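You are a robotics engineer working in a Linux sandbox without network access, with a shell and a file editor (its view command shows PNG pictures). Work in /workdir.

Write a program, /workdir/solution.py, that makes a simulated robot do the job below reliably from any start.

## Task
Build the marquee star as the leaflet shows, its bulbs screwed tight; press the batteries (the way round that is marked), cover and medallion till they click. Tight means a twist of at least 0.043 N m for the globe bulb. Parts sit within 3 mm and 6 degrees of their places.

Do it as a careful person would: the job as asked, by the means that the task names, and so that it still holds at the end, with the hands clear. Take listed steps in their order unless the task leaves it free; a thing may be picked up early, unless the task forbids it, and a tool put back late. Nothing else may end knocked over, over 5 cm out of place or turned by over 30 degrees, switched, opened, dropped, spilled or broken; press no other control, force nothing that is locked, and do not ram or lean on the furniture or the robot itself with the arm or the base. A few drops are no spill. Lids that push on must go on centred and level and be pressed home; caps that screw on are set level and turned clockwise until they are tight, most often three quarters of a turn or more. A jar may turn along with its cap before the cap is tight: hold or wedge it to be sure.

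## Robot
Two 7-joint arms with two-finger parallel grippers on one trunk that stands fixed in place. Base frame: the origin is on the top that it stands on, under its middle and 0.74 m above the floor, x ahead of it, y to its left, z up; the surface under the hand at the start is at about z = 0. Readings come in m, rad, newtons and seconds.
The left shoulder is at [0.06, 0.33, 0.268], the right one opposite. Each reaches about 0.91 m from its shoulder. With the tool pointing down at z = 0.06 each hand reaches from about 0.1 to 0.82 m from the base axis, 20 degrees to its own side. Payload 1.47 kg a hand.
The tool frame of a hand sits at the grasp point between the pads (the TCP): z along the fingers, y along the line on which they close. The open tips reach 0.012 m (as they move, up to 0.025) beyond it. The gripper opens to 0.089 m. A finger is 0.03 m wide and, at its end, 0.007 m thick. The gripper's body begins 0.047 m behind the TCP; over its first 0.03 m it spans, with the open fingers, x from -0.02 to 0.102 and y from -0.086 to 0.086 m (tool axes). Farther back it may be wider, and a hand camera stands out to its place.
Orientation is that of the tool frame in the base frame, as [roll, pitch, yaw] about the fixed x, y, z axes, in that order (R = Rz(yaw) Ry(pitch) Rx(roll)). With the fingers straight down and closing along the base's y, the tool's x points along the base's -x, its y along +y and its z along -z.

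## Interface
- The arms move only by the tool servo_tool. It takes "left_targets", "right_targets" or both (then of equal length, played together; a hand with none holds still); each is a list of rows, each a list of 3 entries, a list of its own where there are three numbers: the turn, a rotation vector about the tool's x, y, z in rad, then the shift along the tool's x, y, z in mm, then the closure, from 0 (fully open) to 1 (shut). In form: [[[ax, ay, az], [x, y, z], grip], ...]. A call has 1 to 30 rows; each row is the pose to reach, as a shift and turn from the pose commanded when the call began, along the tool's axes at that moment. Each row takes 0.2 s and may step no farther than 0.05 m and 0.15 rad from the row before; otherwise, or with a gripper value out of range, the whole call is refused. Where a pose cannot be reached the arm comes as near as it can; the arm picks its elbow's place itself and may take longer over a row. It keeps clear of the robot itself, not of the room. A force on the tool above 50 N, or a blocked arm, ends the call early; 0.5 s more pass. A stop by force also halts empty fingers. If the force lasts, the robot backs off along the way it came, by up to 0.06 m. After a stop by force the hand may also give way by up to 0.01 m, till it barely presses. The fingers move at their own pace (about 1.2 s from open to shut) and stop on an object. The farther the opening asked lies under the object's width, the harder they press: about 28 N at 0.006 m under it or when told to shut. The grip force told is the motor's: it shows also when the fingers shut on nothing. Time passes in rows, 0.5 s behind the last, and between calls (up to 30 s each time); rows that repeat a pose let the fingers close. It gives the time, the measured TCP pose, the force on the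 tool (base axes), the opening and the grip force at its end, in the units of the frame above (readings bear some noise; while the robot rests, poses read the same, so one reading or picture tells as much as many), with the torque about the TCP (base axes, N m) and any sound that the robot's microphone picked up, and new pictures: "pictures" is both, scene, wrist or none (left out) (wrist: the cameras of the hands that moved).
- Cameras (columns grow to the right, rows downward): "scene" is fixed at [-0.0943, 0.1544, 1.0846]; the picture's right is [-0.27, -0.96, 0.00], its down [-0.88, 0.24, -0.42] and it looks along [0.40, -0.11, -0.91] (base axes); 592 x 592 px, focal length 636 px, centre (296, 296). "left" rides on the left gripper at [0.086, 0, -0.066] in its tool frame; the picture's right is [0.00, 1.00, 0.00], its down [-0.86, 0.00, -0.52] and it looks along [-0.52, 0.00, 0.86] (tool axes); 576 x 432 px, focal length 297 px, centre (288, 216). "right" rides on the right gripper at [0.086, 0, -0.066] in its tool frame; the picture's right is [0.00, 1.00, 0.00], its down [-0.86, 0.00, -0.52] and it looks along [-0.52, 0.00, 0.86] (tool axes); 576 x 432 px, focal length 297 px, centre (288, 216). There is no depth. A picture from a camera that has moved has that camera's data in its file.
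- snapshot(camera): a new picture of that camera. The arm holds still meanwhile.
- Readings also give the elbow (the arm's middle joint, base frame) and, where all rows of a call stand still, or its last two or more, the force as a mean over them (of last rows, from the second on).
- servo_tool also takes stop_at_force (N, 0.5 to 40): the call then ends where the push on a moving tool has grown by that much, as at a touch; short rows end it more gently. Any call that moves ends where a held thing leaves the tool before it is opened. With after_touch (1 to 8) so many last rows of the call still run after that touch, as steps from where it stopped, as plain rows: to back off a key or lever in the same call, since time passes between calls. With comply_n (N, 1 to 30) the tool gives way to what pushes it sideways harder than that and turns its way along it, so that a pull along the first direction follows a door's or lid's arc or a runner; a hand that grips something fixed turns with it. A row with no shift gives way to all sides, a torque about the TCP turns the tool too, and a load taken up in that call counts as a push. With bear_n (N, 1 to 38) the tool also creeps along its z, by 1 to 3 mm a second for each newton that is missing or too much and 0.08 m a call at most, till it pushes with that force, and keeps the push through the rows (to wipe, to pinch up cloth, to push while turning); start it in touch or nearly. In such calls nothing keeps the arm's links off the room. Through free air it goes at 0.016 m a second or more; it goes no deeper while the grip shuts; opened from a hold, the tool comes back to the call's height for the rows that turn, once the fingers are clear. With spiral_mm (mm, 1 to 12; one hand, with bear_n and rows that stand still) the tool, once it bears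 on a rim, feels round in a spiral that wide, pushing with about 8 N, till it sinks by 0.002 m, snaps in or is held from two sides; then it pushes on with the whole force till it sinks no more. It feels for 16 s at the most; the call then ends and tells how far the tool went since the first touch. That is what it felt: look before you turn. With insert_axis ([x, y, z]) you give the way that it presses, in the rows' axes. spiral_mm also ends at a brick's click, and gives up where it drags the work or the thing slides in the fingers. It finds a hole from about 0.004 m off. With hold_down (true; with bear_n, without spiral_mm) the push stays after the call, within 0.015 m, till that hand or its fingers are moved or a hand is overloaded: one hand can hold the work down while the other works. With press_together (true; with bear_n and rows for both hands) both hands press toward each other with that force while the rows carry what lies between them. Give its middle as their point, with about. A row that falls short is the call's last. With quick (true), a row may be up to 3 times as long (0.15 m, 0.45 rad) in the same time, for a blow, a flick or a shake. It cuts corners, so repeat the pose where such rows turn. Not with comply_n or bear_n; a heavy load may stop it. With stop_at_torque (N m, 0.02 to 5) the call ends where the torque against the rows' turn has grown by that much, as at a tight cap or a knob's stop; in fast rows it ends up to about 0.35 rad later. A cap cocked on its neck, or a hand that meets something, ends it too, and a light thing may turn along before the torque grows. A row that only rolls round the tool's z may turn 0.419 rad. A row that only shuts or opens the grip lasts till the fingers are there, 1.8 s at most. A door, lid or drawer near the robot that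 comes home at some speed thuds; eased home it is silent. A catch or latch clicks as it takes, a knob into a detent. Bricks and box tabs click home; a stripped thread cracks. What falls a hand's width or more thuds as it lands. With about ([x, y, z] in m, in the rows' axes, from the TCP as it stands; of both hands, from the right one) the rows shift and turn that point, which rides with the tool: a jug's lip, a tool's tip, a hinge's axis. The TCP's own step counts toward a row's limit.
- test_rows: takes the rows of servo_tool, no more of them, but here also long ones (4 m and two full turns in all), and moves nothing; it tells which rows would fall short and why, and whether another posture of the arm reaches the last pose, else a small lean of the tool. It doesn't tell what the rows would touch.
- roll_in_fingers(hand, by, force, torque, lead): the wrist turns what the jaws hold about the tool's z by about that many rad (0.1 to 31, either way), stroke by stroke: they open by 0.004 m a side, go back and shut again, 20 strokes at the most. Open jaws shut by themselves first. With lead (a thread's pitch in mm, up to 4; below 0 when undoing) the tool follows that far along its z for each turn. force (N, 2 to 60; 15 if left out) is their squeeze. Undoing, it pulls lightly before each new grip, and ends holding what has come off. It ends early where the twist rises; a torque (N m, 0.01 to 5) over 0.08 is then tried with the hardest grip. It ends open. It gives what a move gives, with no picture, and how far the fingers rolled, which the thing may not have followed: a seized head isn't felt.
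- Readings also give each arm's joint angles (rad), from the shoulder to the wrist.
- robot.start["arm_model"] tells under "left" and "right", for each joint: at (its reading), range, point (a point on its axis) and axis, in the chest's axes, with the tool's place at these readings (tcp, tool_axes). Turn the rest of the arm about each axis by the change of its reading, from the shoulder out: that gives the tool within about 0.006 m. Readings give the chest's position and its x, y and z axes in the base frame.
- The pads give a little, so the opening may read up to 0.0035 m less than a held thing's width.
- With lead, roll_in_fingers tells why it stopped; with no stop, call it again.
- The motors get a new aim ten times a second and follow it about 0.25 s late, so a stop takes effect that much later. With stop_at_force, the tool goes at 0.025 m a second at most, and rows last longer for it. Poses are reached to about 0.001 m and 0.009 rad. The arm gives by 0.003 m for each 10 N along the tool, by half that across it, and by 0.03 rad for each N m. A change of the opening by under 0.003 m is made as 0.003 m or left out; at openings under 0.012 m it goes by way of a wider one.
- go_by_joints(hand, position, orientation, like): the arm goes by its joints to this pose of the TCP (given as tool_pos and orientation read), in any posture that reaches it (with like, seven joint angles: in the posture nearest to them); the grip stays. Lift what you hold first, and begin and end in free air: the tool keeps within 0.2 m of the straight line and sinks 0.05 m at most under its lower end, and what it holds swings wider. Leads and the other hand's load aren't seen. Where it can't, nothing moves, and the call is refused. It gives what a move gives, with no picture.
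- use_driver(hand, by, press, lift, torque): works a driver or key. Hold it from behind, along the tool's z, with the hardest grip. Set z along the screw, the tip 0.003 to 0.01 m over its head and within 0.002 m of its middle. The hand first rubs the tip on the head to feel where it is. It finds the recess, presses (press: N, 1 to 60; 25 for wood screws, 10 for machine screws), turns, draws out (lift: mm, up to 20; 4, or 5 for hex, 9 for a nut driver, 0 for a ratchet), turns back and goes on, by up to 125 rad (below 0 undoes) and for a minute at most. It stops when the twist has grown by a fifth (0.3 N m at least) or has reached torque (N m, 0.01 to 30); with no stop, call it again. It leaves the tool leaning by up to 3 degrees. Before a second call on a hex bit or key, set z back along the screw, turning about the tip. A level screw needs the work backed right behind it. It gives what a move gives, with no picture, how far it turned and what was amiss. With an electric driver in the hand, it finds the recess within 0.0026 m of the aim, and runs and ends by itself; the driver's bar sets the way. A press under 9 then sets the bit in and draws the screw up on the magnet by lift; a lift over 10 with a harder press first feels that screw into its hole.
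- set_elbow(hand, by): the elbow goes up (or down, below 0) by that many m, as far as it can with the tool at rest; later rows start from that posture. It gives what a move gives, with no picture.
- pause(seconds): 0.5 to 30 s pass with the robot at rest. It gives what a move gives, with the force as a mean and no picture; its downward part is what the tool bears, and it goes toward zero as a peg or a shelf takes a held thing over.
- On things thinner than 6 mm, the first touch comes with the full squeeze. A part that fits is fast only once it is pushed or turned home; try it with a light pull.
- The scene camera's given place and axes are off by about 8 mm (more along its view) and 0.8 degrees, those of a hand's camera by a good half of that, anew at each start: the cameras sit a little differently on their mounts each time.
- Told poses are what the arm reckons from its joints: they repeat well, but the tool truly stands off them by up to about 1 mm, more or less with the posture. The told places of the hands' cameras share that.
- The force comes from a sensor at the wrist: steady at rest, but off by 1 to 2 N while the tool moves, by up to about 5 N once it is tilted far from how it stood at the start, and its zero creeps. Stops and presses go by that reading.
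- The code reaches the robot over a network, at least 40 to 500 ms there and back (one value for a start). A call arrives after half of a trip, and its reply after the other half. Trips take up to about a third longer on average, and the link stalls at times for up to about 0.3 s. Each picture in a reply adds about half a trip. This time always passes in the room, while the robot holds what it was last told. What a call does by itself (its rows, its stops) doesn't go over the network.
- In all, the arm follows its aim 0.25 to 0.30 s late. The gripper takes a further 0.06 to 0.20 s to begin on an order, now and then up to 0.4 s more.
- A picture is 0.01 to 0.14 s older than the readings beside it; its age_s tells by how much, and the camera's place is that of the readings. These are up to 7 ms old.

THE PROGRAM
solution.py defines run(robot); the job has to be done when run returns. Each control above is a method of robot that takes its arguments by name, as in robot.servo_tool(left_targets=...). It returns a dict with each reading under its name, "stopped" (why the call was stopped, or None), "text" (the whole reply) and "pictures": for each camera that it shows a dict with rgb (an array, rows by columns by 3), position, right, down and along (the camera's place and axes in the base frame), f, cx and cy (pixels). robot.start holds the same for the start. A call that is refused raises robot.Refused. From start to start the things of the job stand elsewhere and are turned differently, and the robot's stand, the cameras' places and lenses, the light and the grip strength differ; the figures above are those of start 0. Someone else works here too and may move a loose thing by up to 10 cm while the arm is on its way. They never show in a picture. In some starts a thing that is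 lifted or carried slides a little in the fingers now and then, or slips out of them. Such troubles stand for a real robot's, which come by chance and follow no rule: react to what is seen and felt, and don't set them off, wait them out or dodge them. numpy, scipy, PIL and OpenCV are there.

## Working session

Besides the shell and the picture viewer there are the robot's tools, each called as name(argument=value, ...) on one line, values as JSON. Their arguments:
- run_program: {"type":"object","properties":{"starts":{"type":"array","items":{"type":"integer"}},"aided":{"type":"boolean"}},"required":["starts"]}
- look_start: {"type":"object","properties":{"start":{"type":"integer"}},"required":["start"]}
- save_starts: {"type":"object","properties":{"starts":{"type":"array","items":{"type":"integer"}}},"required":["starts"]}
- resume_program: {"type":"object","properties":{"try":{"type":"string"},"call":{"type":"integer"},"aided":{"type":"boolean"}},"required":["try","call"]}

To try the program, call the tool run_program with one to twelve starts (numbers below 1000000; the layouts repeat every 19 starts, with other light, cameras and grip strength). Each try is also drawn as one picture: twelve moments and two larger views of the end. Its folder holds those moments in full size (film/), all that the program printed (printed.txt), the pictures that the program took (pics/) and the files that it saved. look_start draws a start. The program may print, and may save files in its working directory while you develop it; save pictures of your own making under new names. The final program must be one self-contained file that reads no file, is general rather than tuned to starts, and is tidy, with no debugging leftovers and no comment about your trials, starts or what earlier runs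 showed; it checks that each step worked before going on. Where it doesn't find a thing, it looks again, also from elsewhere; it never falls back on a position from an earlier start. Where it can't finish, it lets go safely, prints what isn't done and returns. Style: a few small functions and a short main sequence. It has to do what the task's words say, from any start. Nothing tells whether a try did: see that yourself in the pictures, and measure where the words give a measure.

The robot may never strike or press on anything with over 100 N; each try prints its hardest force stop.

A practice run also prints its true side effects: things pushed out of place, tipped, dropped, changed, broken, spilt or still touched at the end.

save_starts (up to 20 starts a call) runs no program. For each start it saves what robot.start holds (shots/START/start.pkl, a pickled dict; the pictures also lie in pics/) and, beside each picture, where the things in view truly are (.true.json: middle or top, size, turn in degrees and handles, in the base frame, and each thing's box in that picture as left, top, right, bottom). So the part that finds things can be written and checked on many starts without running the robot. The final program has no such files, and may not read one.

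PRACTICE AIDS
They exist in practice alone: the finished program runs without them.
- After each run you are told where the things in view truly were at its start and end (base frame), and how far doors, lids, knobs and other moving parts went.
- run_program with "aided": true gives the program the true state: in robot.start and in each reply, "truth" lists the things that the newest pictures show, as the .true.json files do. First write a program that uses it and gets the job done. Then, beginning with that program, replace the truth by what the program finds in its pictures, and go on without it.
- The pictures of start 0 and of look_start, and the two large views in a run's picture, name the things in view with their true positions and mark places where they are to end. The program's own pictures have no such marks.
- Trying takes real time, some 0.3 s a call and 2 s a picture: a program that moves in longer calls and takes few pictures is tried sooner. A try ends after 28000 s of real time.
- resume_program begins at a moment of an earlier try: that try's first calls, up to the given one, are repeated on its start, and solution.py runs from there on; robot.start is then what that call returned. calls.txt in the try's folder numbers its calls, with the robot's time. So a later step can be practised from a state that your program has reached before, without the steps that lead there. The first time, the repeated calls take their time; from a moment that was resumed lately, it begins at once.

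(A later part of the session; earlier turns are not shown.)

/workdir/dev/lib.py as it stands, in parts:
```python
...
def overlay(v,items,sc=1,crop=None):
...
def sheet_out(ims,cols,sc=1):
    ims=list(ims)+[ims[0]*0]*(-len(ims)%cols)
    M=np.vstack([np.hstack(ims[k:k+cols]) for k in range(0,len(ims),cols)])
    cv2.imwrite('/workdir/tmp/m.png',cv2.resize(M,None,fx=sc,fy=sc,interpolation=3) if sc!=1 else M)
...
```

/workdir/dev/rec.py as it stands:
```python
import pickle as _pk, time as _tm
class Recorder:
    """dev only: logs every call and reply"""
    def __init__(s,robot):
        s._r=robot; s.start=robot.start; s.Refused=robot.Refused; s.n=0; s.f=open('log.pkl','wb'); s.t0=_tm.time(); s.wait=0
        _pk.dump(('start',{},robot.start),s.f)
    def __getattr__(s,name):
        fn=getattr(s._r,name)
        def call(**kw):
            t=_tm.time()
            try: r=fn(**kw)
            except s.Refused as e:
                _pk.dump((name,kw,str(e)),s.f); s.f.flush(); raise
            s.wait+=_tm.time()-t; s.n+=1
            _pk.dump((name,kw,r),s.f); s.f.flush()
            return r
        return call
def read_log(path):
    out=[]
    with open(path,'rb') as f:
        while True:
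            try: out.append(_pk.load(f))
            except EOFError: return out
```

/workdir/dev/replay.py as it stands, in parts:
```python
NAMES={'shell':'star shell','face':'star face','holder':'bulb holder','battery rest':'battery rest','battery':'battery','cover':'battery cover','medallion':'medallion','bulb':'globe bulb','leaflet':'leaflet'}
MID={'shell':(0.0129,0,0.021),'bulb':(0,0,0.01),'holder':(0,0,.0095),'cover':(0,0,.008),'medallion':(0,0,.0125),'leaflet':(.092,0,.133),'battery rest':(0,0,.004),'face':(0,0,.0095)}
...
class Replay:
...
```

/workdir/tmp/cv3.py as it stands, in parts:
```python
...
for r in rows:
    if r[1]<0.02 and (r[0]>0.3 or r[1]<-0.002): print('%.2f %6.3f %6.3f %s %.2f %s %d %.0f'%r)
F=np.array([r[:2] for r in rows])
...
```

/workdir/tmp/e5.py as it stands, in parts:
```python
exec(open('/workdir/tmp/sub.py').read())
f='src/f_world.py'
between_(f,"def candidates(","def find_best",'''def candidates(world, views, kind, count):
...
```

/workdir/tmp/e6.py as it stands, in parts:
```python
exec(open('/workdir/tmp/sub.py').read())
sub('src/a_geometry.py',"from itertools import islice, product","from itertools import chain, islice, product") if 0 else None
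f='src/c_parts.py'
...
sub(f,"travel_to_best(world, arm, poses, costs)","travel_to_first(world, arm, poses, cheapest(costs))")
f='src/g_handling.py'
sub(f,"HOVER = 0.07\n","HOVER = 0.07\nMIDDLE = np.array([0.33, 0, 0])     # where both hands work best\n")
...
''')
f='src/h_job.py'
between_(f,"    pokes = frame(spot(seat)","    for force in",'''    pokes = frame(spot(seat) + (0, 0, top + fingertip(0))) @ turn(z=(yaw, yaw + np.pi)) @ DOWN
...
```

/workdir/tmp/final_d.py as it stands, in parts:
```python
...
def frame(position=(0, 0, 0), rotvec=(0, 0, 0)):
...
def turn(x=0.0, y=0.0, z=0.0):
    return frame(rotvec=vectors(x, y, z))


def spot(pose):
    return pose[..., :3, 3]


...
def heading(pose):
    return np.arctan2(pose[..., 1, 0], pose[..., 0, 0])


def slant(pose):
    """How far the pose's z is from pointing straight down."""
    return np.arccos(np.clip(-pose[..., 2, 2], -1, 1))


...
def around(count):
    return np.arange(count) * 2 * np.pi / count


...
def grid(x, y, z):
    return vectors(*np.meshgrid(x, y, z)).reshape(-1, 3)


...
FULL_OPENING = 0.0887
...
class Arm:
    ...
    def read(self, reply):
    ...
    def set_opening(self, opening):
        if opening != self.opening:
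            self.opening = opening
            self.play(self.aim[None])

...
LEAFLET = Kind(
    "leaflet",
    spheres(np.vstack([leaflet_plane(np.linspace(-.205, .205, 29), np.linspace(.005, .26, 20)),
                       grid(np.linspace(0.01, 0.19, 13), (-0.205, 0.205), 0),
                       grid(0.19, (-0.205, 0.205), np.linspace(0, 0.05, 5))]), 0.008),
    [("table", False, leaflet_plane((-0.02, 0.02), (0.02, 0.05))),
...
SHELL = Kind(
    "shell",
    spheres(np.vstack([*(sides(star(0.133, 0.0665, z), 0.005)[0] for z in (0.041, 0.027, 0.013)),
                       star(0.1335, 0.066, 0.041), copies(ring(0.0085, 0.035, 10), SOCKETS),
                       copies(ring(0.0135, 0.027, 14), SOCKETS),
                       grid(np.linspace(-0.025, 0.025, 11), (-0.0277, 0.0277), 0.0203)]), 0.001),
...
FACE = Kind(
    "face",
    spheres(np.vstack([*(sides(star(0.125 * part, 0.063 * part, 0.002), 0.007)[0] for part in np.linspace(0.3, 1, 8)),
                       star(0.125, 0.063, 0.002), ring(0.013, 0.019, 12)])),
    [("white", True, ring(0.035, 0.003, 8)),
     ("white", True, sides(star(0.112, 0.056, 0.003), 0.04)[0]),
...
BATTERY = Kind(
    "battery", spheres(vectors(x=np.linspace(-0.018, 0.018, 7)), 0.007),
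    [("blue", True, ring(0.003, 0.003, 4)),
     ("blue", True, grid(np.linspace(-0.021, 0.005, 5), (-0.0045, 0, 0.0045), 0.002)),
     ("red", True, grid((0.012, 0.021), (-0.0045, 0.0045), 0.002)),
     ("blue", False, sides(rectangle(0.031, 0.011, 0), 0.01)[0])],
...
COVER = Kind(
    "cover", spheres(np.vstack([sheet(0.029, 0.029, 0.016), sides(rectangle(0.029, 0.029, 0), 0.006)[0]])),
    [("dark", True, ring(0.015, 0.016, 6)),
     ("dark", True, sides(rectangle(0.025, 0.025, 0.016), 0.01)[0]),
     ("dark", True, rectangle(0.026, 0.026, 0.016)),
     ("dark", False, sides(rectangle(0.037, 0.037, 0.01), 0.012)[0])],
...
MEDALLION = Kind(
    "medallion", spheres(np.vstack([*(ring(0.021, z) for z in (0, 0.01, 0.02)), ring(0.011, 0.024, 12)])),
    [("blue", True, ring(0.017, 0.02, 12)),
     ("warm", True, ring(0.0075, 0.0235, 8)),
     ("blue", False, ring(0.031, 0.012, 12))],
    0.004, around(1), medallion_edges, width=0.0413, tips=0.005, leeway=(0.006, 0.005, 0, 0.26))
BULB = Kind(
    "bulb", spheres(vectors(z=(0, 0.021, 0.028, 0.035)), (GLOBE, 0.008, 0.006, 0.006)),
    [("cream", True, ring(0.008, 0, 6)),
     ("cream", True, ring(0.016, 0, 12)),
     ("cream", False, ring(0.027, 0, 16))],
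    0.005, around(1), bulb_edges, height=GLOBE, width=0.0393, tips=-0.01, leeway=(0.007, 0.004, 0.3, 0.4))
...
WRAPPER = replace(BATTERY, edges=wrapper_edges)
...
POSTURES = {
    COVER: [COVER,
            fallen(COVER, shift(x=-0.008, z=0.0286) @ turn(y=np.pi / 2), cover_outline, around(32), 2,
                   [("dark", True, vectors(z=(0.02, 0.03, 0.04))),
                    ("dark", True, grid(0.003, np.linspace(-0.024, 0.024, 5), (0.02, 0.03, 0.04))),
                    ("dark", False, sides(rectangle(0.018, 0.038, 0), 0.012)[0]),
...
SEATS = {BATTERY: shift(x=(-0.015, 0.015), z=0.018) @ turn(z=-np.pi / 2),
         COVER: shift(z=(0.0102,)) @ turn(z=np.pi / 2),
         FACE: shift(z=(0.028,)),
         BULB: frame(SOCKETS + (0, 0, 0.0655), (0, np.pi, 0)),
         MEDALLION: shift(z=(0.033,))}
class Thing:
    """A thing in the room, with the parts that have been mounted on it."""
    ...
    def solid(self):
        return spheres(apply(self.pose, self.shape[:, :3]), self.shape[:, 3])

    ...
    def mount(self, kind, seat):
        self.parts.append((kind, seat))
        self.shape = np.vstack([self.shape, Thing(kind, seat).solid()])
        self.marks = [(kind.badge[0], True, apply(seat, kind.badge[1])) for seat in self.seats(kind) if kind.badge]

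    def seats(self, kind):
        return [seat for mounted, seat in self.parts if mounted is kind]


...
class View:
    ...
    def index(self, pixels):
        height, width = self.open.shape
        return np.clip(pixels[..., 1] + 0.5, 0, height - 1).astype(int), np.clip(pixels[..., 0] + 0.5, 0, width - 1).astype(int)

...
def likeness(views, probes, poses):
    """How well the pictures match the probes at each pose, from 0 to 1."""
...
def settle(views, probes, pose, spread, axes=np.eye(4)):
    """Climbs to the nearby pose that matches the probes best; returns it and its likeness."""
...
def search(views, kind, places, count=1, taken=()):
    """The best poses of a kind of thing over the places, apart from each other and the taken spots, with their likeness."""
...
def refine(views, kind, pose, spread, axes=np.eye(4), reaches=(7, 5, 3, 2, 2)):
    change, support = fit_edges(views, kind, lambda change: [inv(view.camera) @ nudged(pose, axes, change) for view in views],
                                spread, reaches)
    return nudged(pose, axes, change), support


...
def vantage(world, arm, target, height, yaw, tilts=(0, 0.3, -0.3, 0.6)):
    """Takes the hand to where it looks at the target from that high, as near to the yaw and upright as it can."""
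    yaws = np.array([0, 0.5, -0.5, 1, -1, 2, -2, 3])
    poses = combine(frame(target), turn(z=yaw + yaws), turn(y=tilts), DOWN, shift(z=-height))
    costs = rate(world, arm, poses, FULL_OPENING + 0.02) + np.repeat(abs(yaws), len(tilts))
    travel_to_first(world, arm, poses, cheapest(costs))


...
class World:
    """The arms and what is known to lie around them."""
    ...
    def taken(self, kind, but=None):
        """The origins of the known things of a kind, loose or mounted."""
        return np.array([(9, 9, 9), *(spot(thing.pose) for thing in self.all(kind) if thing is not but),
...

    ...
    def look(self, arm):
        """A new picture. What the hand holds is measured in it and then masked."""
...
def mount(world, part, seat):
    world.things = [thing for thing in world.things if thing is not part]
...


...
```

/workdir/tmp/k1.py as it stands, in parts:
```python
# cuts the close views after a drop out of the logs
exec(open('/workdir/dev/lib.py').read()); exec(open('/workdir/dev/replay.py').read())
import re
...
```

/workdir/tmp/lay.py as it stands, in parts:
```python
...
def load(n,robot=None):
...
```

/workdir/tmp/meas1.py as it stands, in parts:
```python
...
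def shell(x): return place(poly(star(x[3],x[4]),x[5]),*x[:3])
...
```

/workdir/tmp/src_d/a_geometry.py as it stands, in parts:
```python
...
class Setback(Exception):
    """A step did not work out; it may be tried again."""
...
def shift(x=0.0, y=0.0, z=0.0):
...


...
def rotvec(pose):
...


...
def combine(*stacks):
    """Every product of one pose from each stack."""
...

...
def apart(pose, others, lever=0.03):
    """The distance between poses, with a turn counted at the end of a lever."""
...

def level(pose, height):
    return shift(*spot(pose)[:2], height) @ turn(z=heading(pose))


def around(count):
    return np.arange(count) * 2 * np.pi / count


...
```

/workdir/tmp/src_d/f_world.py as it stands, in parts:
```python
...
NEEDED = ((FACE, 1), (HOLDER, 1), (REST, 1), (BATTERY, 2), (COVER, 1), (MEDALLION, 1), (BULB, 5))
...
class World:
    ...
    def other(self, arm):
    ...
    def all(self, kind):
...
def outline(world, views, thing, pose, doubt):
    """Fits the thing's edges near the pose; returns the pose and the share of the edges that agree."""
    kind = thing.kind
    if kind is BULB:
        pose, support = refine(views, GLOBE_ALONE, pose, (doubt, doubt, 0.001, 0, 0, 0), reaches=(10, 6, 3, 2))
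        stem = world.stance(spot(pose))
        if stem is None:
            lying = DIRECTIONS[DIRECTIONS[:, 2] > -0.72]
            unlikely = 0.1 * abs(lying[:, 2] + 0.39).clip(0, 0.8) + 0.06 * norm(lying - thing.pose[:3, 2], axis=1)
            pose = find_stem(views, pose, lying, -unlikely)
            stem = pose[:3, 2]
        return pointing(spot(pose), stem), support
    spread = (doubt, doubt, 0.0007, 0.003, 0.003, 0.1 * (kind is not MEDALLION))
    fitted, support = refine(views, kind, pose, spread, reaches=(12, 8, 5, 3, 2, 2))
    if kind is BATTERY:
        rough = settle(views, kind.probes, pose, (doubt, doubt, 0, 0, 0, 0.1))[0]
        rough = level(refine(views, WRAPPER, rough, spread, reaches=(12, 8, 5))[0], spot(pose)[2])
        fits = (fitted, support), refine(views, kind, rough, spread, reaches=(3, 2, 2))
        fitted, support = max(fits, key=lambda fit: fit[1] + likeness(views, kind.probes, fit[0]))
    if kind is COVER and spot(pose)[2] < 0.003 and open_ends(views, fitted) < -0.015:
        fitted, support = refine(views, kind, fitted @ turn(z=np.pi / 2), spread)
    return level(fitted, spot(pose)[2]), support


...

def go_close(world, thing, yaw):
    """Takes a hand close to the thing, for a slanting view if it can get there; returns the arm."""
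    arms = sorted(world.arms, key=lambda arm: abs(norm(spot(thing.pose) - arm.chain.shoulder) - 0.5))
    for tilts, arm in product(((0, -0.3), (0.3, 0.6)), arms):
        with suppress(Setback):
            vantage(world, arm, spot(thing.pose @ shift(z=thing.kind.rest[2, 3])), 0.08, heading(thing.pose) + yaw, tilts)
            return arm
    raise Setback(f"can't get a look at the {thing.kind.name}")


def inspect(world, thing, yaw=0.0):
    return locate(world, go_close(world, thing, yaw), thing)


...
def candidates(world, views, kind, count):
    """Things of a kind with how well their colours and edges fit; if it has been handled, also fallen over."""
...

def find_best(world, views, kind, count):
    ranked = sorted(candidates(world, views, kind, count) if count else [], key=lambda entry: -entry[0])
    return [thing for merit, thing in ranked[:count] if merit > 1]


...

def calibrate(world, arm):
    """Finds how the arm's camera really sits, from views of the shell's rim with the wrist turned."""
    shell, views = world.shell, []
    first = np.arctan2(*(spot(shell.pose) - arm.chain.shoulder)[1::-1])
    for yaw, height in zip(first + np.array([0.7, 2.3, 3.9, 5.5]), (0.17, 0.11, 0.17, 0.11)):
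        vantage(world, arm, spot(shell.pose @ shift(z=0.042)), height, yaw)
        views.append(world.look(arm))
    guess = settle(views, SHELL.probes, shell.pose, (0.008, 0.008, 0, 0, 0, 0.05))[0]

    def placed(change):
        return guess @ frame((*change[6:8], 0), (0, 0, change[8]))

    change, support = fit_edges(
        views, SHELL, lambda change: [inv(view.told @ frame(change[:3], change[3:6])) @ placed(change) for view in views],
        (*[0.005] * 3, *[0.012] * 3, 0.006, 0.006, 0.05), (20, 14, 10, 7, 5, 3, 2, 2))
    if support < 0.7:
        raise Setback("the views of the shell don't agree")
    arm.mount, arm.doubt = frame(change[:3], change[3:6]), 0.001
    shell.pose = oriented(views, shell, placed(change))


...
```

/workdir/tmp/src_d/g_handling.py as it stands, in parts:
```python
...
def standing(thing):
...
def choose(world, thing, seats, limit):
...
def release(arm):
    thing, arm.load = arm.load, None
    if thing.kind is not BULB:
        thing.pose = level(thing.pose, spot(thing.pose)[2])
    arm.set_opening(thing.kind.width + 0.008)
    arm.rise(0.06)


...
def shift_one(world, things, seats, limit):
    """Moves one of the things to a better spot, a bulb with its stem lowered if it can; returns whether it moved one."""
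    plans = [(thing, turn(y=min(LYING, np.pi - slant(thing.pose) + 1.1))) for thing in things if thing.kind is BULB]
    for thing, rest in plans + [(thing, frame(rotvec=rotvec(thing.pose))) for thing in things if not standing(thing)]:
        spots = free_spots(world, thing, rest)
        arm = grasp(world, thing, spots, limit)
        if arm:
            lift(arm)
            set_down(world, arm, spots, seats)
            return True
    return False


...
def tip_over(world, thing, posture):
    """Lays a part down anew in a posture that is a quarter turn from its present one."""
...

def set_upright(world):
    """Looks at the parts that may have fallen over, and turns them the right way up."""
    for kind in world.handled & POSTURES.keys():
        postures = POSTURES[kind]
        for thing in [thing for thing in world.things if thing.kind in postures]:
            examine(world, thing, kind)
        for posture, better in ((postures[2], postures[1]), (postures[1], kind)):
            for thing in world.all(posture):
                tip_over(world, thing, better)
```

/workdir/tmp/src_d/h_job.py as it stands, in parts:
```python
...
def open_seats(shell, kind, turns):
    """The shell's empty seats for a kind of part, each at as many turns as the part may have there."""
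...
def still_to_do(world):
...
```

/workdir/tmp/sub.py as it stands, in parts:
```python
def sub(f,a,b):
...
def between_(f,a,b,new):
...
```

```bash
cd /workdir && export OMP_NUM_THREADS=1 OPENBLAS_NUM_THREADS=1 && cat > tmp/k2.py <<'E'
exec(open('/workdir/dev/lib.py').read()); exec(open('/workdir/dev/replay.py').read())
KINDS={k.name:k for k in SEATS}
def load_drop(f,far=False):
    d=pickle.load(open(f,'rb')); r=Replay.__new__(Replay); r.start=d['start']; r.shots=d['close']+d['far']; r.k=0; w=World(r); r.world=w
    for a,m in zip(w.arms,d['mounts']): a.mount,a.doubt=m,0.001
    w.shell=Thing(SHELL,d['shell']); w.table,w.covered=d['table'],d['covered']; w.things=[Thing(LEAFLET,d['leaflet']),w.shell]; k=KINDS[d['kind']]; w.handled={k}
    T=[t for t in d['close'][0][2]['truth'] if t['name']==NAMES[k.name] and norm(np.array(t['centre'])[:2]-spot(w.shell.pose)[:2])<.1]; t=max(T,key=lambda t:t['centre'][2])
    for name in set(d['mounted']):
        j=KINDS[name]; S=SEATS[j]
        if j is k: S=[S[norm(spot(w.shell.pose@S)-t['centre'],axis=1).argmax()]]
        for s in S: w.shell.mount(j,s)
    V=[w.look(w.arms[r.shots[r.k][1]=='right']) for _ in range(4+14*far)]
    return w,k,V,t
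def report(k,th,t):
    P=th.pose@th.kind.rest; c=spot(P@frame(MID.get(k.name,(0,0,0)) if k is not FACE else (0,0,.0095)))
    return '%d d%s tilt %.0f yaw %.0f'%(POSTURES.get(k,[k]).index(th.kind),((c-t['centre'])*1000).round(),180-np.degrees(slant(P)),np.degrees(heading(P)))
E
cat > tmp/k3.py <<'E'
exec(open('/workdir/tmp/k2.py').read())
def askew(world, views, kind):
    span = np.arange(-0.07, 0.07, kind.step)
    places = grid(span, span, spot(SEATS[kind])[0, 2] + np.array([-0.008, 0.003, 0.014])) + spot(world.shell.pose)
    for posture in POSTURES.get(kind,[kind]):
      for pose, s0 in search(views, posture, places, 1):
        if norm(world.taken(kind)-spot(pose),axis=1).min()<0.012: continue
        for guess in pose @ turn(z=around(2)/2 if kind is COVER else (0,)):
            guess, score = settle(views, posture.probes, guess, (0.004, 0.004, 0.004, 0.25*(kind is not BATTERY), 0.25, 0.1), guess)
            g2, support = refine(views, posture, guess, (0.003, 0.003, 0.003, 0.1*(kind is not BATTERY), 0.1, 0.1), guess, (12, 8, 5, 3, 2, 2))
            yield likeness(views,posture.probes,g2) + support / 2, Thing(posture, g2),(s0,score,likeness(views,posture.probes,g2),support),Thing(posture,guess)
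ims=[]
for f in sorted(glob.glob('/workdir/tmp/drop_*%s.pkl'%(sys.argv[1] if sys.argv[1:] else ''))):
    w,k,V,t=load_drop(f); t0=time.process_time(); C=sorted(askew(w,V,k),key=lambda e:-e[0])
    print(f[17:-4],'true tilt',t['tilt'],'yaw',t['yaw'],'%.1fs'%(time.process_time()-t0))
    for m,th,x,g in C[:3]: print('    %.2f'%m,' '.join('%.2f'%a for a in x),report(k,th,t),'  | before',report(k,g,t))
    ims+=[overlay(v,[(C[0][1].kind,C[0][1].pose)],2,380) for v in V[:2]]
sheet_out(ims,4)
E
python tmp/k3.py
```

```text
_034_start0_medallion true tilt 14 yaw 148.0 1.0s
    1.47 0.97 1.00 1.00 0.95 0 d[-0. -0. -0.] tilt 13 yaw 1   | before 0 d[ 0. -0. -2.] tilt 6 yaw 1
    0.83 0.78 0.84 0.77 0.12 1 d[-9.  7.  3.] tilt 74 yaw -49   | before 1 d[-9.  6.  1.] tilt 81 yaw -59
    0.76 0.70 0.71 0.39 0.74 2 d[-1.  1. -6.] tilt 166 yaw -180   | before 2 d[ -4.   2. -22.] tilt 171 yaw -179
_034_start11_medallion true tilt 32 yaw 78.0 1.0s
    1.37 0.91 0.95 0.94 0.85 0 d[-0. -0. -1.] tilt 31 yaw 3   | before 0 d[-2.  0. -4.] tilt 12 yaw 2
    0.95 0.87 0.88 0.83 0.25 1 d[5. 0. 1.] tilt 77 yaw 177   | before 1 d[8. 1. 3.] tilt 85 yaw -177
    0.90 0.78 0.81 0.65 0.50 2 d[  2.  -1. -10.] tilt 166 yaw -178   | before 2 d[  7.  -1. -20.] tilt 170 yaw -176
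_034_start1_cover true tilt 21 yaw 116.0 4.9s
    1.36 0.90 0.95 0.97 0.79 0 d[-1. -1. -1.] tilt 21 yaw 116   | before 0 d[ -2.  -1. -10.] tilt 6 yaw 116
    1.35 0.90 0.95 0.97 0.77 0 d[-1. -1. -1.] tilt 21 yaw 29   | before 0 d[-2. -1. -9.] tilt 7 yaw 26
    0.93 0.89 0.94 0.91 0.05 2 d[-3. -2.  0.] tilt 159 yaw 29   | before 2 d[-2. -1. -2.] tilt 168 yaw 26
_034_start2_face true tilt 0 yaw 12.0 1.1s
    1.48 1.00 1.00 1.00 0.96 0 d[  2. -12.  -0.] tilt 0 yaw 30   | before 0 d[  1. -13.  -1.] tilt 0 yaw 29
    0.80 0.78 0.79 0.72 0.16 0 d[ 35. -42.  -2.] tilt 4 yaw 66   | before 0 d[ 33. -37.  -1.] tilt 6 yaw 66
    0.80 0.75 0.78 0.75 0.11 0 d[-8. 33. -5.] tilt 12 yaw 65   | before 0 d[-9. 28. -3.] tilt 8 yaw 66
_034_start3_cover true tilt 17 yaw -81.0 4.1s
    1.41 0.97 0.98 0.99 0.84 0 d[-0.  0. -1.] tilt 17 yaw 98   | before 0 d[ 1.  2. -9.] tilt 2 yaw 101
    1.40 0.97 0.98 0.99 0.81 0 d[-0.  0. -1.] tilt 17 yaw 8   | before 0 d[ 1.  2. -9.] tilt 2 yaw 11
    1.04 0.94 0.98 0.95 0.16 2 d[ 0.  2. -2.] tilt 167 yaw -79   | before 2 d[-0.  2. -2.] tilt 172 yaw -81
_034_start4_medallion true tilt 32 yaw 16.0 0.7s
    1.34 0.90 0.94 0.93 0.82 0 d[-1.  0. -1.] tilt 31 yaw 4   | before 0 d[-2.  1. -4.] tilt 13 yaw 0
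    0.89 0.85 0.88 0.80 0.18 1 d[ 3. -4. -0.] tilt 85 yaw 102   | before 1 d[ 5. -6.  2.] tilt 85 yaw 108
    0.83 0.77 0.75 0.66 0.34 2 d[ 2. -0. -9.] tilt 165 yaw -178   | before 2 d[  2.  -3. -17.] tilt 174 yaw -179
_034_start5_cover true tilt 124 yaw 75.0 4.8s
    0.93 0.84 0.84 0.80 0.27 0 d[ -4.  -5. -21.] tilt 9 yaw 90   | before 0 d[ -5.  -7. -21.] tilt 6 yaw 90
    0.92 0.84 0.84 0.78 0.27 0 d[ -5.  -4. -22.] tilt 11 yaw 1   | before 0 d[ -5.  -7. -21.] tilt 7 yaw -1
    0.88 0.72 0.76 0.75 0.26 0 d[  4. -10.  -5.] tilt 17 yaw 100   | before 0 d[  4. -11.  -5.] tilt 19 yaw 100
_034_start6_battery true tilt 52 yaw -100.0 0.5s
    1.32 0.91 0.99 0.92 0.80 0 d[ 1. -1. -1.] tilt 20 yaw -100   | before 0 d[ 1. -1. -1.] tilt 13 yaw -95
_034_start7_face true tilt 0 yaw -99.0 1.1s
    1.46 1.00 1.00 1.00 0.92 0 d[-11.   3.  -0.] tilt 0 yaw 63   | before 0 d[-10.   1.  -1.] tilt 1 yaw 64
    0.80 0.77 0.76 0.75 0.10 0 d[-31.  17.   1.] tilt 2 yaw 44   | before 0 d[-32.  14.   2.] tilt 2 yaw 44
    0.79 0.74 0.75 0.73 0.13 0 d[34. -4. -4.] tilt 9 yaw 28   | before 0 d[31.  0. -3.] tilt 10 yaw 28
_034_start8_battery true tilt 22 yaw -91.0 0.7s
    1.19 0.93 0.94 0.88 0.62 0 d[ 3.  0. -0.] tilt 5 yaw -94   | before 0 d[ 3.  1. -0.] tilt 0 yaw -92
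_034_start9_medallion true tilt 30 yaw 144.0 0.8s
    1.33 0.90 0.95 0.93 0.79 0 d[0. 0. 0.] tilt 29 yaw -5   | before 0 d[-0. -1. -2.] tilt 12 yaw -2
    0.90 0.85 0.88 0.81 0.18 1 d[4. 6. 0.] tilt 81 yaw -132   | before 1 d[5. 7. 3.] tilt 82 yaw -125
    0.90 0.76 0.77 0.72 0.35 2 d[ -4.   5. -14.] tilt 168 yaw -179   | before 2 d[  0.   5. -17.] tilt 175 yaw -179
```

```bash
cd /workdir && export OMP_NUM_THREADS=1 OPENBLAS_NUM_THREADS=1 && grep -n "level(" src/*.py && cat > tmp/e.py <<'E'
exec(open('/workdir/tmp/sub.py').read())
between_('src/a_geometry.py','def level(','def around(','''def slid(pose, goal):
    """The pose, with its height and its slant kept, at the goal's place and heading."""
    return shift(*spot(goal)[:2], spot(pose)[2]) @ turn(z=heading(goal) - heading(pose)) @ frame(rotvec=rotvec(pose))


''')
sub('src/f_world.py','rough = level(refine(views, WRAPPER, rough, spread, reaches=(12, 8, 5))[0], spot(pose)[2])','rough = slid(pose, refine(views, WRAPPER, rough, spread, reaches=(12, 8, 5))[0])')
sub('src/f_world.py','return level(fitted, spot(pose)[2]), support','return slid(pose, fitted), support')
sub('src/g_handling.py','level(thing.pose, spot(thing.pose)[2])','slid(shift(z=spot(thing.pose)[2]), thing.pose)')
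between_('src/f_world.py','def go_close(','def inspect(','''def go_close(world, thing, yaw):
    """Takes an open hand close over the thing, for a slanting view if it can get there; returns the arm."""
    top = np.append(spot(thing.pose)[:2], thing.solid()[:, 2].max())
    arms = sorted(world.arms, key=lambda arm: abs(norm(top - arm.chain.shoulder) - 0.5))
    for tilts, arm in product(((0, -0.3), (0.3, 0.6)), arms):
        with suppress(Setback):
            vantage(world, arm, top, 0.07, heading(thing.pose) + yaw, tilts)
            arm.set_opening(FULL_OPENING)
            return arm
    raise Setback(f"can't get a look at the {thing.kind.name}")


''')
between_('src/f_world.py','def find_best(','def calibrate(','''def askew(world, views, kind):
    """Parts of a kind that may have fallen into the shell and lie at any slant, with how well they fit."""
    span, rolls = np.arange(-0.07, 0.07, kind.step), kind is not BATTERY
    places = grid(span, span, spot(SEATS[kind])[0, 2] + np.array([-0.008, 0.003, 0.014])) + spot(world.shell.pose)
    leans = combine(turn(z=(0, np.pi / 2) if kind is COVER else 0), turn(y=(0, 0.35, -0.35)))
    spread = np.array([0.004, 0.004, 0.004, 0.2 * rolls, 0.2, 0.1])
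    for posture in POSTURES.get(kind, [kind]):
        for guess in (guess for pose, _ in search(views, posture, places) for guess in pose @ leans):
            guess = settle(views, posture.probes, guess, spread, guess)[0]
            pose, support = refine(views, posture, guess, 0.6 * spread, guess, (12, 8, 5, 3, 2, 2))
            if norm(world.taken(kind) - spot(pose), axis=1).min() > 0.012:
                yield likeness(views, posture.probes, pose) + support / 2, Thing(posture, pose)


def best_of(rated, count):
    """So many of the things that fit well, the best ones that lie apart."""
    found = []
    for merit, thing in sorted(rated if count else [], key=lambda entry: -entry[0]):
        if merit > 1 and all(norm(spot(thing.pose) - spot(other.pose)) > 0.02 for other in found):
            found.append(thing)
    return found[:count]


def find_parts(world, views):
    """Finds what is still loose; returns whether all of it was found."""
    world.things, complete = [*world.all(LEAFLET), world.shell], True
    for kind, count in NEEDED:
        count -= len(world.shell.seats(kind))
        found = best_of(candidates(world, views, kind, count), count)
        world.things += found
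        complete &= len(found) == count
    return complete


def examine(world, kind):
    """Tells from close by how the loose parts of a kind lie, on the table or in the shell."""
    loose, count = [thing for thing in world.things if thing.kind.name == kind.name], len(SEATS[kind]) - len(world.shell.seats(kind))
    outside = [thing for thing in loose if norm(spot(thing.pose) - spot(world.shell.pose)) > 0.07]
    views = [world.look(go_close(world, thing, yaw)) for thing in (world.shell, *outside) for yaw in around(4)]
    world.things = [thing for thing in world.things if thing not in loose]
    world.things += best_of([*candidates(world, views, kind, count), *askew(world, views, kind)], count) or loose


''')
between_('src/g_handling.py','def set_upright(',None,'''def set_upright(world, kind):
    """Looks at the parts of a kind if one may have fallen, and turns it the right way up."""
    if kind in world.handled and kind is not BULB:
        examine(world, kind)
    postures = POSTURES.get(kind, [])[::-1]
    for posture, better in zip(postures, postures[1:]):
        for thing in world.all(posture):
            tip_over(world, thing, better)
''')
sub('src/h_job.py','set_upright(world)','set_upright(world, still_to_do(world)[0])')
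sub('src/g_handling.py','''    for thing, rest in plans + [(thing, frame(rotvec=rotvec(thing.pose))) for thing in things if not standing(thing)]:
''','''    plans += [(thing, turn(y=(np.pi - slant(thing.pose)) * (thing.kind is BULB))) for thing in things if not standing(thing)]
    for thing, rest in plans:
''')
E
python tmp/e.py && cat > tmp/k3.py <<'E'
exec(open('/workdir/tmp/k2.py').read())
ims=[]
for f in sorted(glob.glob('/workdir/tmp/drop_*%s.pkl'%(sys.argv[1] if sys.argv[1:] else ''))):
    w,k,V,t=load_drop(f); t0=time.process_time(); C=sorted([*[(m,th,'L') for m,th in candidates(w,V,k,1)],*[(m,th,'A') for m,th in askew(w,V,k)]],key=lambda e:-e[0])
    print(f[17:-4],'true tilt',t['tilt'],'yaw',t['yaw'],'%.1fs'%(time.process_time()-t0))
    print('    ',' | '.join('%s %.2f %s'%(x,m,report(k,th,t)) for m,th,x in C[:3]),'| best L',[round(m,2) for m,th,x in C if x=='L'][:1])
    th=C[0][1]; w.things.append(th)
    print('     single',[round(outline(w,[v],th,th.pose,.004)[1],2) for v in V],end=' ')
    if th.kind is k:
        r=choose(w,th,w.shell.pose@open_seats(w.shell,k,{BATTERY:1,COVER:2,FACE:5,MEDALLION:20}[k]),np.inf); print('grip',r and (r[0].name,round(np.degrees(slant(r[1]))),round(r[2]-k.width,3)))
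    ims+=[overlay(v,[(th.kind,th.pose)],2,380) for v in V[:2]]
sheet_out(ims,6,0.75)
E
python tmp/k3.py
```

```text
src/a_geometry.py:96:def level(pose, height):
src/f_world.py:129:        rough = level(refine(views, WRAPPER, rough, spread, reaches=(12, 8, 5))[0], spot(pose)[2])
src/f_world.py:134:    return level(fitted, spot(pose)[2]), support
src/g_handling.py:195:        thing.pose = level(thing.pose, spot(thing.pose)[2])
_034_start0_medallion true tilt 14 yaw 148.0 5.0s
     A 1.47 0 d[-0. -0. -0.] tilt 14 yaw -0 | A 1.47 0 d[-0. -0. -0.] tilt 13 yaw 1 | A 1.46 0 d[-0. -0. -0.] tilt 13 yaw 1 | best L [np.float64(1.08)]
     single [np.float64(0.97), np.float64(1.0), np.float64(1.0), np.float64(0.94)] grip None
_034_start11_medallion true tilt 32 yaw 78.0 4.9s
     A 1.37 0 d[-0. -0. -1.] tilt 31 yaw 1 | A 1.37 0 d[-0. -0. -1.] tilt 31 yaw 4 | A 1.37 0 d[-0. -0. -1.] tilt 31 yaw 3 | best L [np.float64(0.95)]
     single [np.float64(1.0), np.float64(0.94), np.float64(0.76), np.float64(0.91)] grip None
_034_start1_cover true tilt 21 yaw 116.0 17.1s
     A 1.36 0 d[-1. -1. -1.] tilt 21 yaw 29 | A 1.36 0 d[-1. -1. -1.] tilt 21 yaw 29 | A 1.36 0 d[-1. -1. -1.] tilt 21 yaw 116 | best L [np.float64(1.06)]
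     single [np.float64(0.7), np.float64(0.88), np.float64(0.91), np.float64(0.72)] grip None
_034_start2_face true tilt 0 yaw 12.0 3.4s
     A 1.48 0 d[  2. -12.  -0.] tilt 0 yaw 30 | A 1.48 0 d[  2. -12.  -0.] tilt 0 yaw 30 | A 1.48 0 d[  2. -12.  -0.] tilt 0 yaw 30 | best L [np.float64(1.3)]
     single [np.float64(0.97), np.float64(0.99), np.float64(0.96), np.float64(0.99)] grip None
_034_start3_cover true tilt 17 yaw -81.0 13.7s
     A 1.41 0 d[-0.  0. -1.] tilt 17 yaw 98 | A 1.41 0 d[-0.  0. -1.] tilt 17 yaw 98 | A 1.41 0 d[-0.  0. -1.] tilt 17 yaw 98 | best L [np.float64(1.14)]
     single [np.float64(0.91), np.float64(0.97), np.float64(0.79), np.float64(0.85)] grip None
_034_start4_medallion true tilt 32 yaw 16.0 4.5s
     A 1.34 0 d[-1.  0. -1.] tilt 31 yaw 9 | A 1.33 0 d[-1.  0. -1.] tilt 31 yaw 3 | A 1.33 0 d[-1.  0. -1.] tilt 31 yaw 3 | best L [np.float64(0.95)]
     single [np.float64(0.96), np.float64(0.99), np.float64(0.76), np.float64(0.73)] grip None
_034_start5_cover true tilt 124 yaw 75.0 16.3s
     A 0.97 0 d[ -4.  -3. -16.] tilt 25 yaw -2 | A 0.96 0 d[ -4.  -6. -20.] tilt 8 yaw 88 | L 0.95 0 d[ -2.   5. -25.] tilt 0 yaw 156 | best L [np.float64(0.95)]
     single [np.float64(0.37), np.float64(0.27), np.float64(0.39), np.float64(0.38)] grip None
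_034_start6_battery true tilt 52 yaw -100.0 3.4s
     A 1.32 0 d[ 1. -1. -1.] tilt 19 yaw -99 | A 1.31 0 d[ 1. -1. -1.] tilt 20 yaw -100 | A 1.31 0 d[ 1. -1. -1.] tilt 20 yaw -100 | best L [np.float64(1.06)]
     single [np.float64(0.72), np.float64(0.93), np.float64(0.76), np.float64(0.78)] grip None
_034_start7_face true tilt 0 yaw -99.0 3.4s
     A 1.46 0 d[-11.   3.  -0.] tilt 0 yaw 63 | A 1.46 0 d[-11.   3.  -0.] tilt 0 yaw 63 | A 1.46 0 d[-11.   3.  -0.] tilt 0 yaw 63 | best L [np.float64(1.3)]
     single [np.float64(0.98), np.float64(0.99), np.float64(0.98), np.float64(0.95)] grip None
_034_start8_battery true tilt 22 yaw -91.0 4.0s
     L 1.25 0 d[ 2.  0. -1.] tilt 0 yaw -91 | A 1.24 0 d[ 2.  1. -0.] tilt 5 yaw -91 | A 1.24 0 d[ 2.  1. -0.] tilt 5 yaw -91 | best L [np.float64(1.25)]
     single [np.float64(0.79), np.float64(0.52), np.float64(0.83), np.float64(0.64)] grip None
_034_start9_medallion true tilt 30 yaw 144.0 4.3s
     A 1.32 0 d[0. 0. 0.] tilt 29 yaw -5 | A 1.32 0 d[0. 0. 0.] tilt 29 yaw -5 | A 1.31 0 d[0. 0. 0.] tilt 29 yaw -3 | best L [np.float64(0.97)]
     single [np.float64(0.99), np.float64(0.92), np.float64(0.77), np.float64(0.76)] grip None
```

```bash
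cd /workdir && cat tmp/k2.py && cat tmp/k3.py && wc -l src/*.py && diff -r src tmp/src_d | head -300
```

```text
exec(open('/workdir/dev/lib.py').read()); exec(open('/workdir/dev/replay.py').read())
KINDS={k.name:k for k in SEATS}
def load_drop(f,far=False):
    d=pickle.load(open(f,'rb')); r=Replay.__new__(Replay); r.start=d['start']; r.shots=d['close']+d['far']; r.k=0; w=World(r); r.world=w
    for a,m in zip(w.arms,d['mounts']): a.mount,a.doubt=m,0.001
    w.shell=Thing(SHELL,d['shell']); w.table,w.covered=d['table'],d['covered']; w.things=[Thing(LEAFLET,d['leaflet']),w.shell]; k=KINDS[d['kind']]; w.handled={k}
    T=[t for t in d['close'][0][2]['truth'] if t['name']==NAMES[k.name] and norm(np.array(t['centre'])[:2]-spot(w.shell.pose)[:2])<.1]; t=max(T,key=lambda t:t['centre'][2])
    for name in set(d['mounted']):
        j=KINDS[name]; S=SEATS[j]
        if j is k: S=[S[norm(spot(w.shell.pose@S)-t['centre'],axis=1).argmax()]]
        for s in S: w.shell.mount(j,s)
    V=[w.look(w.arms[r.shots[r.k][1]=='right']) for _ in range(4+14*far)]
    return w,k,V,t
def report(k,th,t):
    P=th.pose@th.kind.rest; c=spot(P@frame(MID.get(k.name,(0,0,0)) if k is not FACE else (0,0,.0095)))
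    return '%d d%s tilt %.0f yaw %.0f'%(POSTURES.get(k,[k]).index(th.kind),((c-t['centre'])*1000).round(),180-np.degrees(slant(P)),np.degrees(heading(P)))
exec(open('/workdir/tmp/k2.py').read())
ims=[]
for f in sorted(glob.glob('/workdir/tmp/drop_*%s.pkl'%(sys.argv[1] if sys.argv[1:] else ''))):
    w,k,V,t=load_drop(f); t0=time.process_time(); C=sorted([*[(m,th,'L') for m,th in candidates(w,V,k,1)],*[(m,th,'A') for m,th in askew(w,V,k)]],key=lambda e:-e[0])
    print(f[17:-4],'true tilt',t['tilt'],'yaw',t['yaw'],'%.1fs'%(time.process_time()-t0))
    print('    ',' | '.join('%s %.2f %s'%(x,m,report(k,th,t)) for m,th,x in C[:3]),'| best L',[round(m,2) for m,th,x in C if x=='L'][:1])
    th=C[0][1]; w.things.append(th)
    print('     single',[round(outline(w,[v],th,th.pose,.004)[1],2) for v in V],end=' ')
    if th.kind is k:
        r=choose(w,th,w.shell.pose@open_seats(w.shell,k,{BATTERY:1,COVER:2,FACE:5,MEDALLION:20}[k]),np.inf); print('grip',r and (r[0].name,round(np.degrees(slant(r[1]))),round(r[2]-k.width,3)))
    ims+=[overlay(v,[(th.kind,th.pose)],2,380) for v in V[:2]]
sheet_out(ims,6,0.75)
  138 src/a_geometry.py
  214 src/b_arm.py
  269 src/c_parts.py
  236 src/d_vision.py
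  197 src/e_plan.py
  315 src/f_world.py
  313 src/g_handling.py
  193 src/h_job.py
 1875 total
diff -r src/a_geometry.py tmp/src_d/a_geometry.py
96,98c96,97
< def slid(pose, goal):
<     """The pose, with its height and its slant kept, at the goal's place and heading."""
<     return shift(*spot(goal)[:2], spot(pose)[2]) @ turn(z=heading(goal) - heading(pose)) @ frame(rotvec=rotvec(pose))
---
> def level(pose, height):
>     return shift(*spot(pose)[:2], height) @ turn(z=heading(pose))
diff -r src/f_world.py tmp/src_d/f_world.py
129c129
<         rough = slid(pose, refine(views, WRAPPER, rough, spread, reaches=(12, 8, 5))[0])
---
>         rough = level(refine(views, WRAPPER, rough, spread, reaches=(12, 8, 5))[0], spot(pose)[2])
134c134
<     return slid(pose, fitted), support
---
>     return level(fitted, spot(pose)[2]), support
164,166c164,165
<     """Takes an open hand close over the thing, for a slanting view if it can get there; returns the arm."""
<     top = np.append(spot(thing.pose)[:2], thing.solid()[:, 2].max())
<     arms = sorted(world.arms, key=lambda arm: abs(norm(top - arm.chain.shoulder) - 0.5))
---
>     """Takes a hand close to the thing, for a slanting view if it can get there; returns the arm."""
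>     arms = sorted(world.arms, key=lambda arm: abs(norm(spot(thing.pose) - arm.chain.shoulder) - 0.5))
169,170c168
<             vantage(world, arm, top, 0.07, heading(thing.pose) + yaw, tilts)
<             arm.set_opening(FULL_OPENING)
---
>             vantage(world, arm, spot(thing.pose @ shift(z=thing.kind.rest[2, 3])), 0.08, heading(thing.pose) + yaw, tilts)
239,259c237,239
< def askew(world, views, kind):
<     """Parts of a kind that may have fallen into the shell and lie at any slant, with how well they fit."""
<     span, rolls = np.arange(-0.07, 0.07, kind.step), kind is not BATTERY
<     places = grid(span, span, spot(SEATS[kind])[0, 2] + np.array([-0.008, 0.003, 0.014])) + spot(world.shell.pose)
<     leans = combine(turn(z=(0, np.pi / 2) if kind is COVER else 0), turn(y=(0, 0.35, -0.35)))
<     spread = np.array([0.004, 0.004, 0.004, 0.2 * rolls, 0.2, 0.1])
<     for posture in POSTURES.get(kind, [kind]):
<         for guess in (guess for pose, _ in search(views, posture, places) for guess in pose @ leans):
<             guess = settle(views, posture.probes, guess, spread, guess)[0]
<             pose, support = refine(views, posture, guess, 0.6 * spread, guess, (12, 8, 5, 3, 2, 2))
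<             if norm(world.taken(kind) - spot(pose), axis=1).min() > 0.012:
<                 yield likeness(views, posture.probes, pose) + support / 2, Thing(posture, pose)
< 
< 
< def best_of(rated, count):
<     """So many of the things that fit well, the best ones that lie apart."""
<     found = []
<     for merit, thing in sorted(rated if count else [], key=lambda entry: -entry[0]):
<         if merit > 1 and all(norm(spot(thing.pose) - spot(other.pose)) > 0.02 for other in found):
<             found.append(thing)
<     return found[:count]
---
> def find_best(world, views, kind, count):
>     ranked = sorted(candidates(world, views, kind, count) if count else [], key=lambda entry: -entry[0])
>     return [thing for merit, thing in ranked[:count] if merit > 1]
267c247
<         found = best_of(candidates(world, views, kind, count), count)
---
>         found = find_best(world, views, kind, count)
273,279c253,257
< def examine(world, kind):
<     """Tells from close by how the loose parts of a kind lie, on the table or in the shell."""
<     loose, count = [thing for thing in world.things if thing.kind.name == kind.name], len(SEATS[kind]) - len(world.shell.seats(kind))
<     outside = [thing for thing in loose if norm(spot(thing.pose) - spot(world.shell.pose)) > 0.07]
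<     views = [world.look(go_close(world, thing, yaw)) for thing in (world.shell, *outside) for yaw in around(4)]
<     world.things = [thing for thing in world.things if thing not in loose]
<     world.things += best_of([*candidates(world, views, kind, count), *askew(world, views, kind)], count) or loose
---
> def examine(world, thing, kind):
>     """Tells from close by which way up a part of that kind lies."""
>     views = [world.look(go_close(world, thing, yaw)) for yaw in around(4)]
>     world.things.remove(thing)
>     world.things += find_best(world, views, kind, 1) or [thing]
diff -r src/g_handling.py tmp/src_d/g_handling.py
195c195
<         thing.pose = slid(shift(z=spot(thing.pose)[2]), thing.pose)
---
>         thing.pose = level(thing.pose, spot(thing.pose)[2])
265,266c265
<     plans += [(thing, turn(y=(np.pi - slant(thing.pose)) * (thing.kind is BULB))) for thing in things if not standing(thing)]
<     for thing, rest in plans:
---
>     for thing, rest in plans + [(thing, frame(rotvec=rotvec(thing.pose))) for thing in things if not standing(thing)]:
306,313c305,315
< def set_upright(world, kind):
<     """Looks at the parts of a kind if one may have fallen, and turns it the right way up."""
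<     if kind in world.handled and kind is not BULB:
<         examine(world, kind)
<     postures = POSTURES.get(kind, [])[::-1]
<     for posture, better in zip(postures, postures[1:]):
<         for thing in world.all(posture):
<             tip_over(world, thing, better)
---
> def set_upright(world):
>     """Looks at the parts that may have fallen over, and turns them the right way up."""
>     for kind in world.handled & POSTURES.keys():
>         postures = POSTURES[kind]
>         for thing in [thing for thing in world.things if thing.kind in postures]:
>             examine(world, thing, kind)
>         for posture, better in ((postures[2], postures[1]), (postures[1], kind)):
>             for thing in world.all(posture):
>                 tip_over(world, thing, better)
> 
> 
diff -r src/h_job.py tmp/src_d/h_job.py
184c184
<             set_upright(world, still_to_do(world)[0])
---
>             set_upright(world)
```

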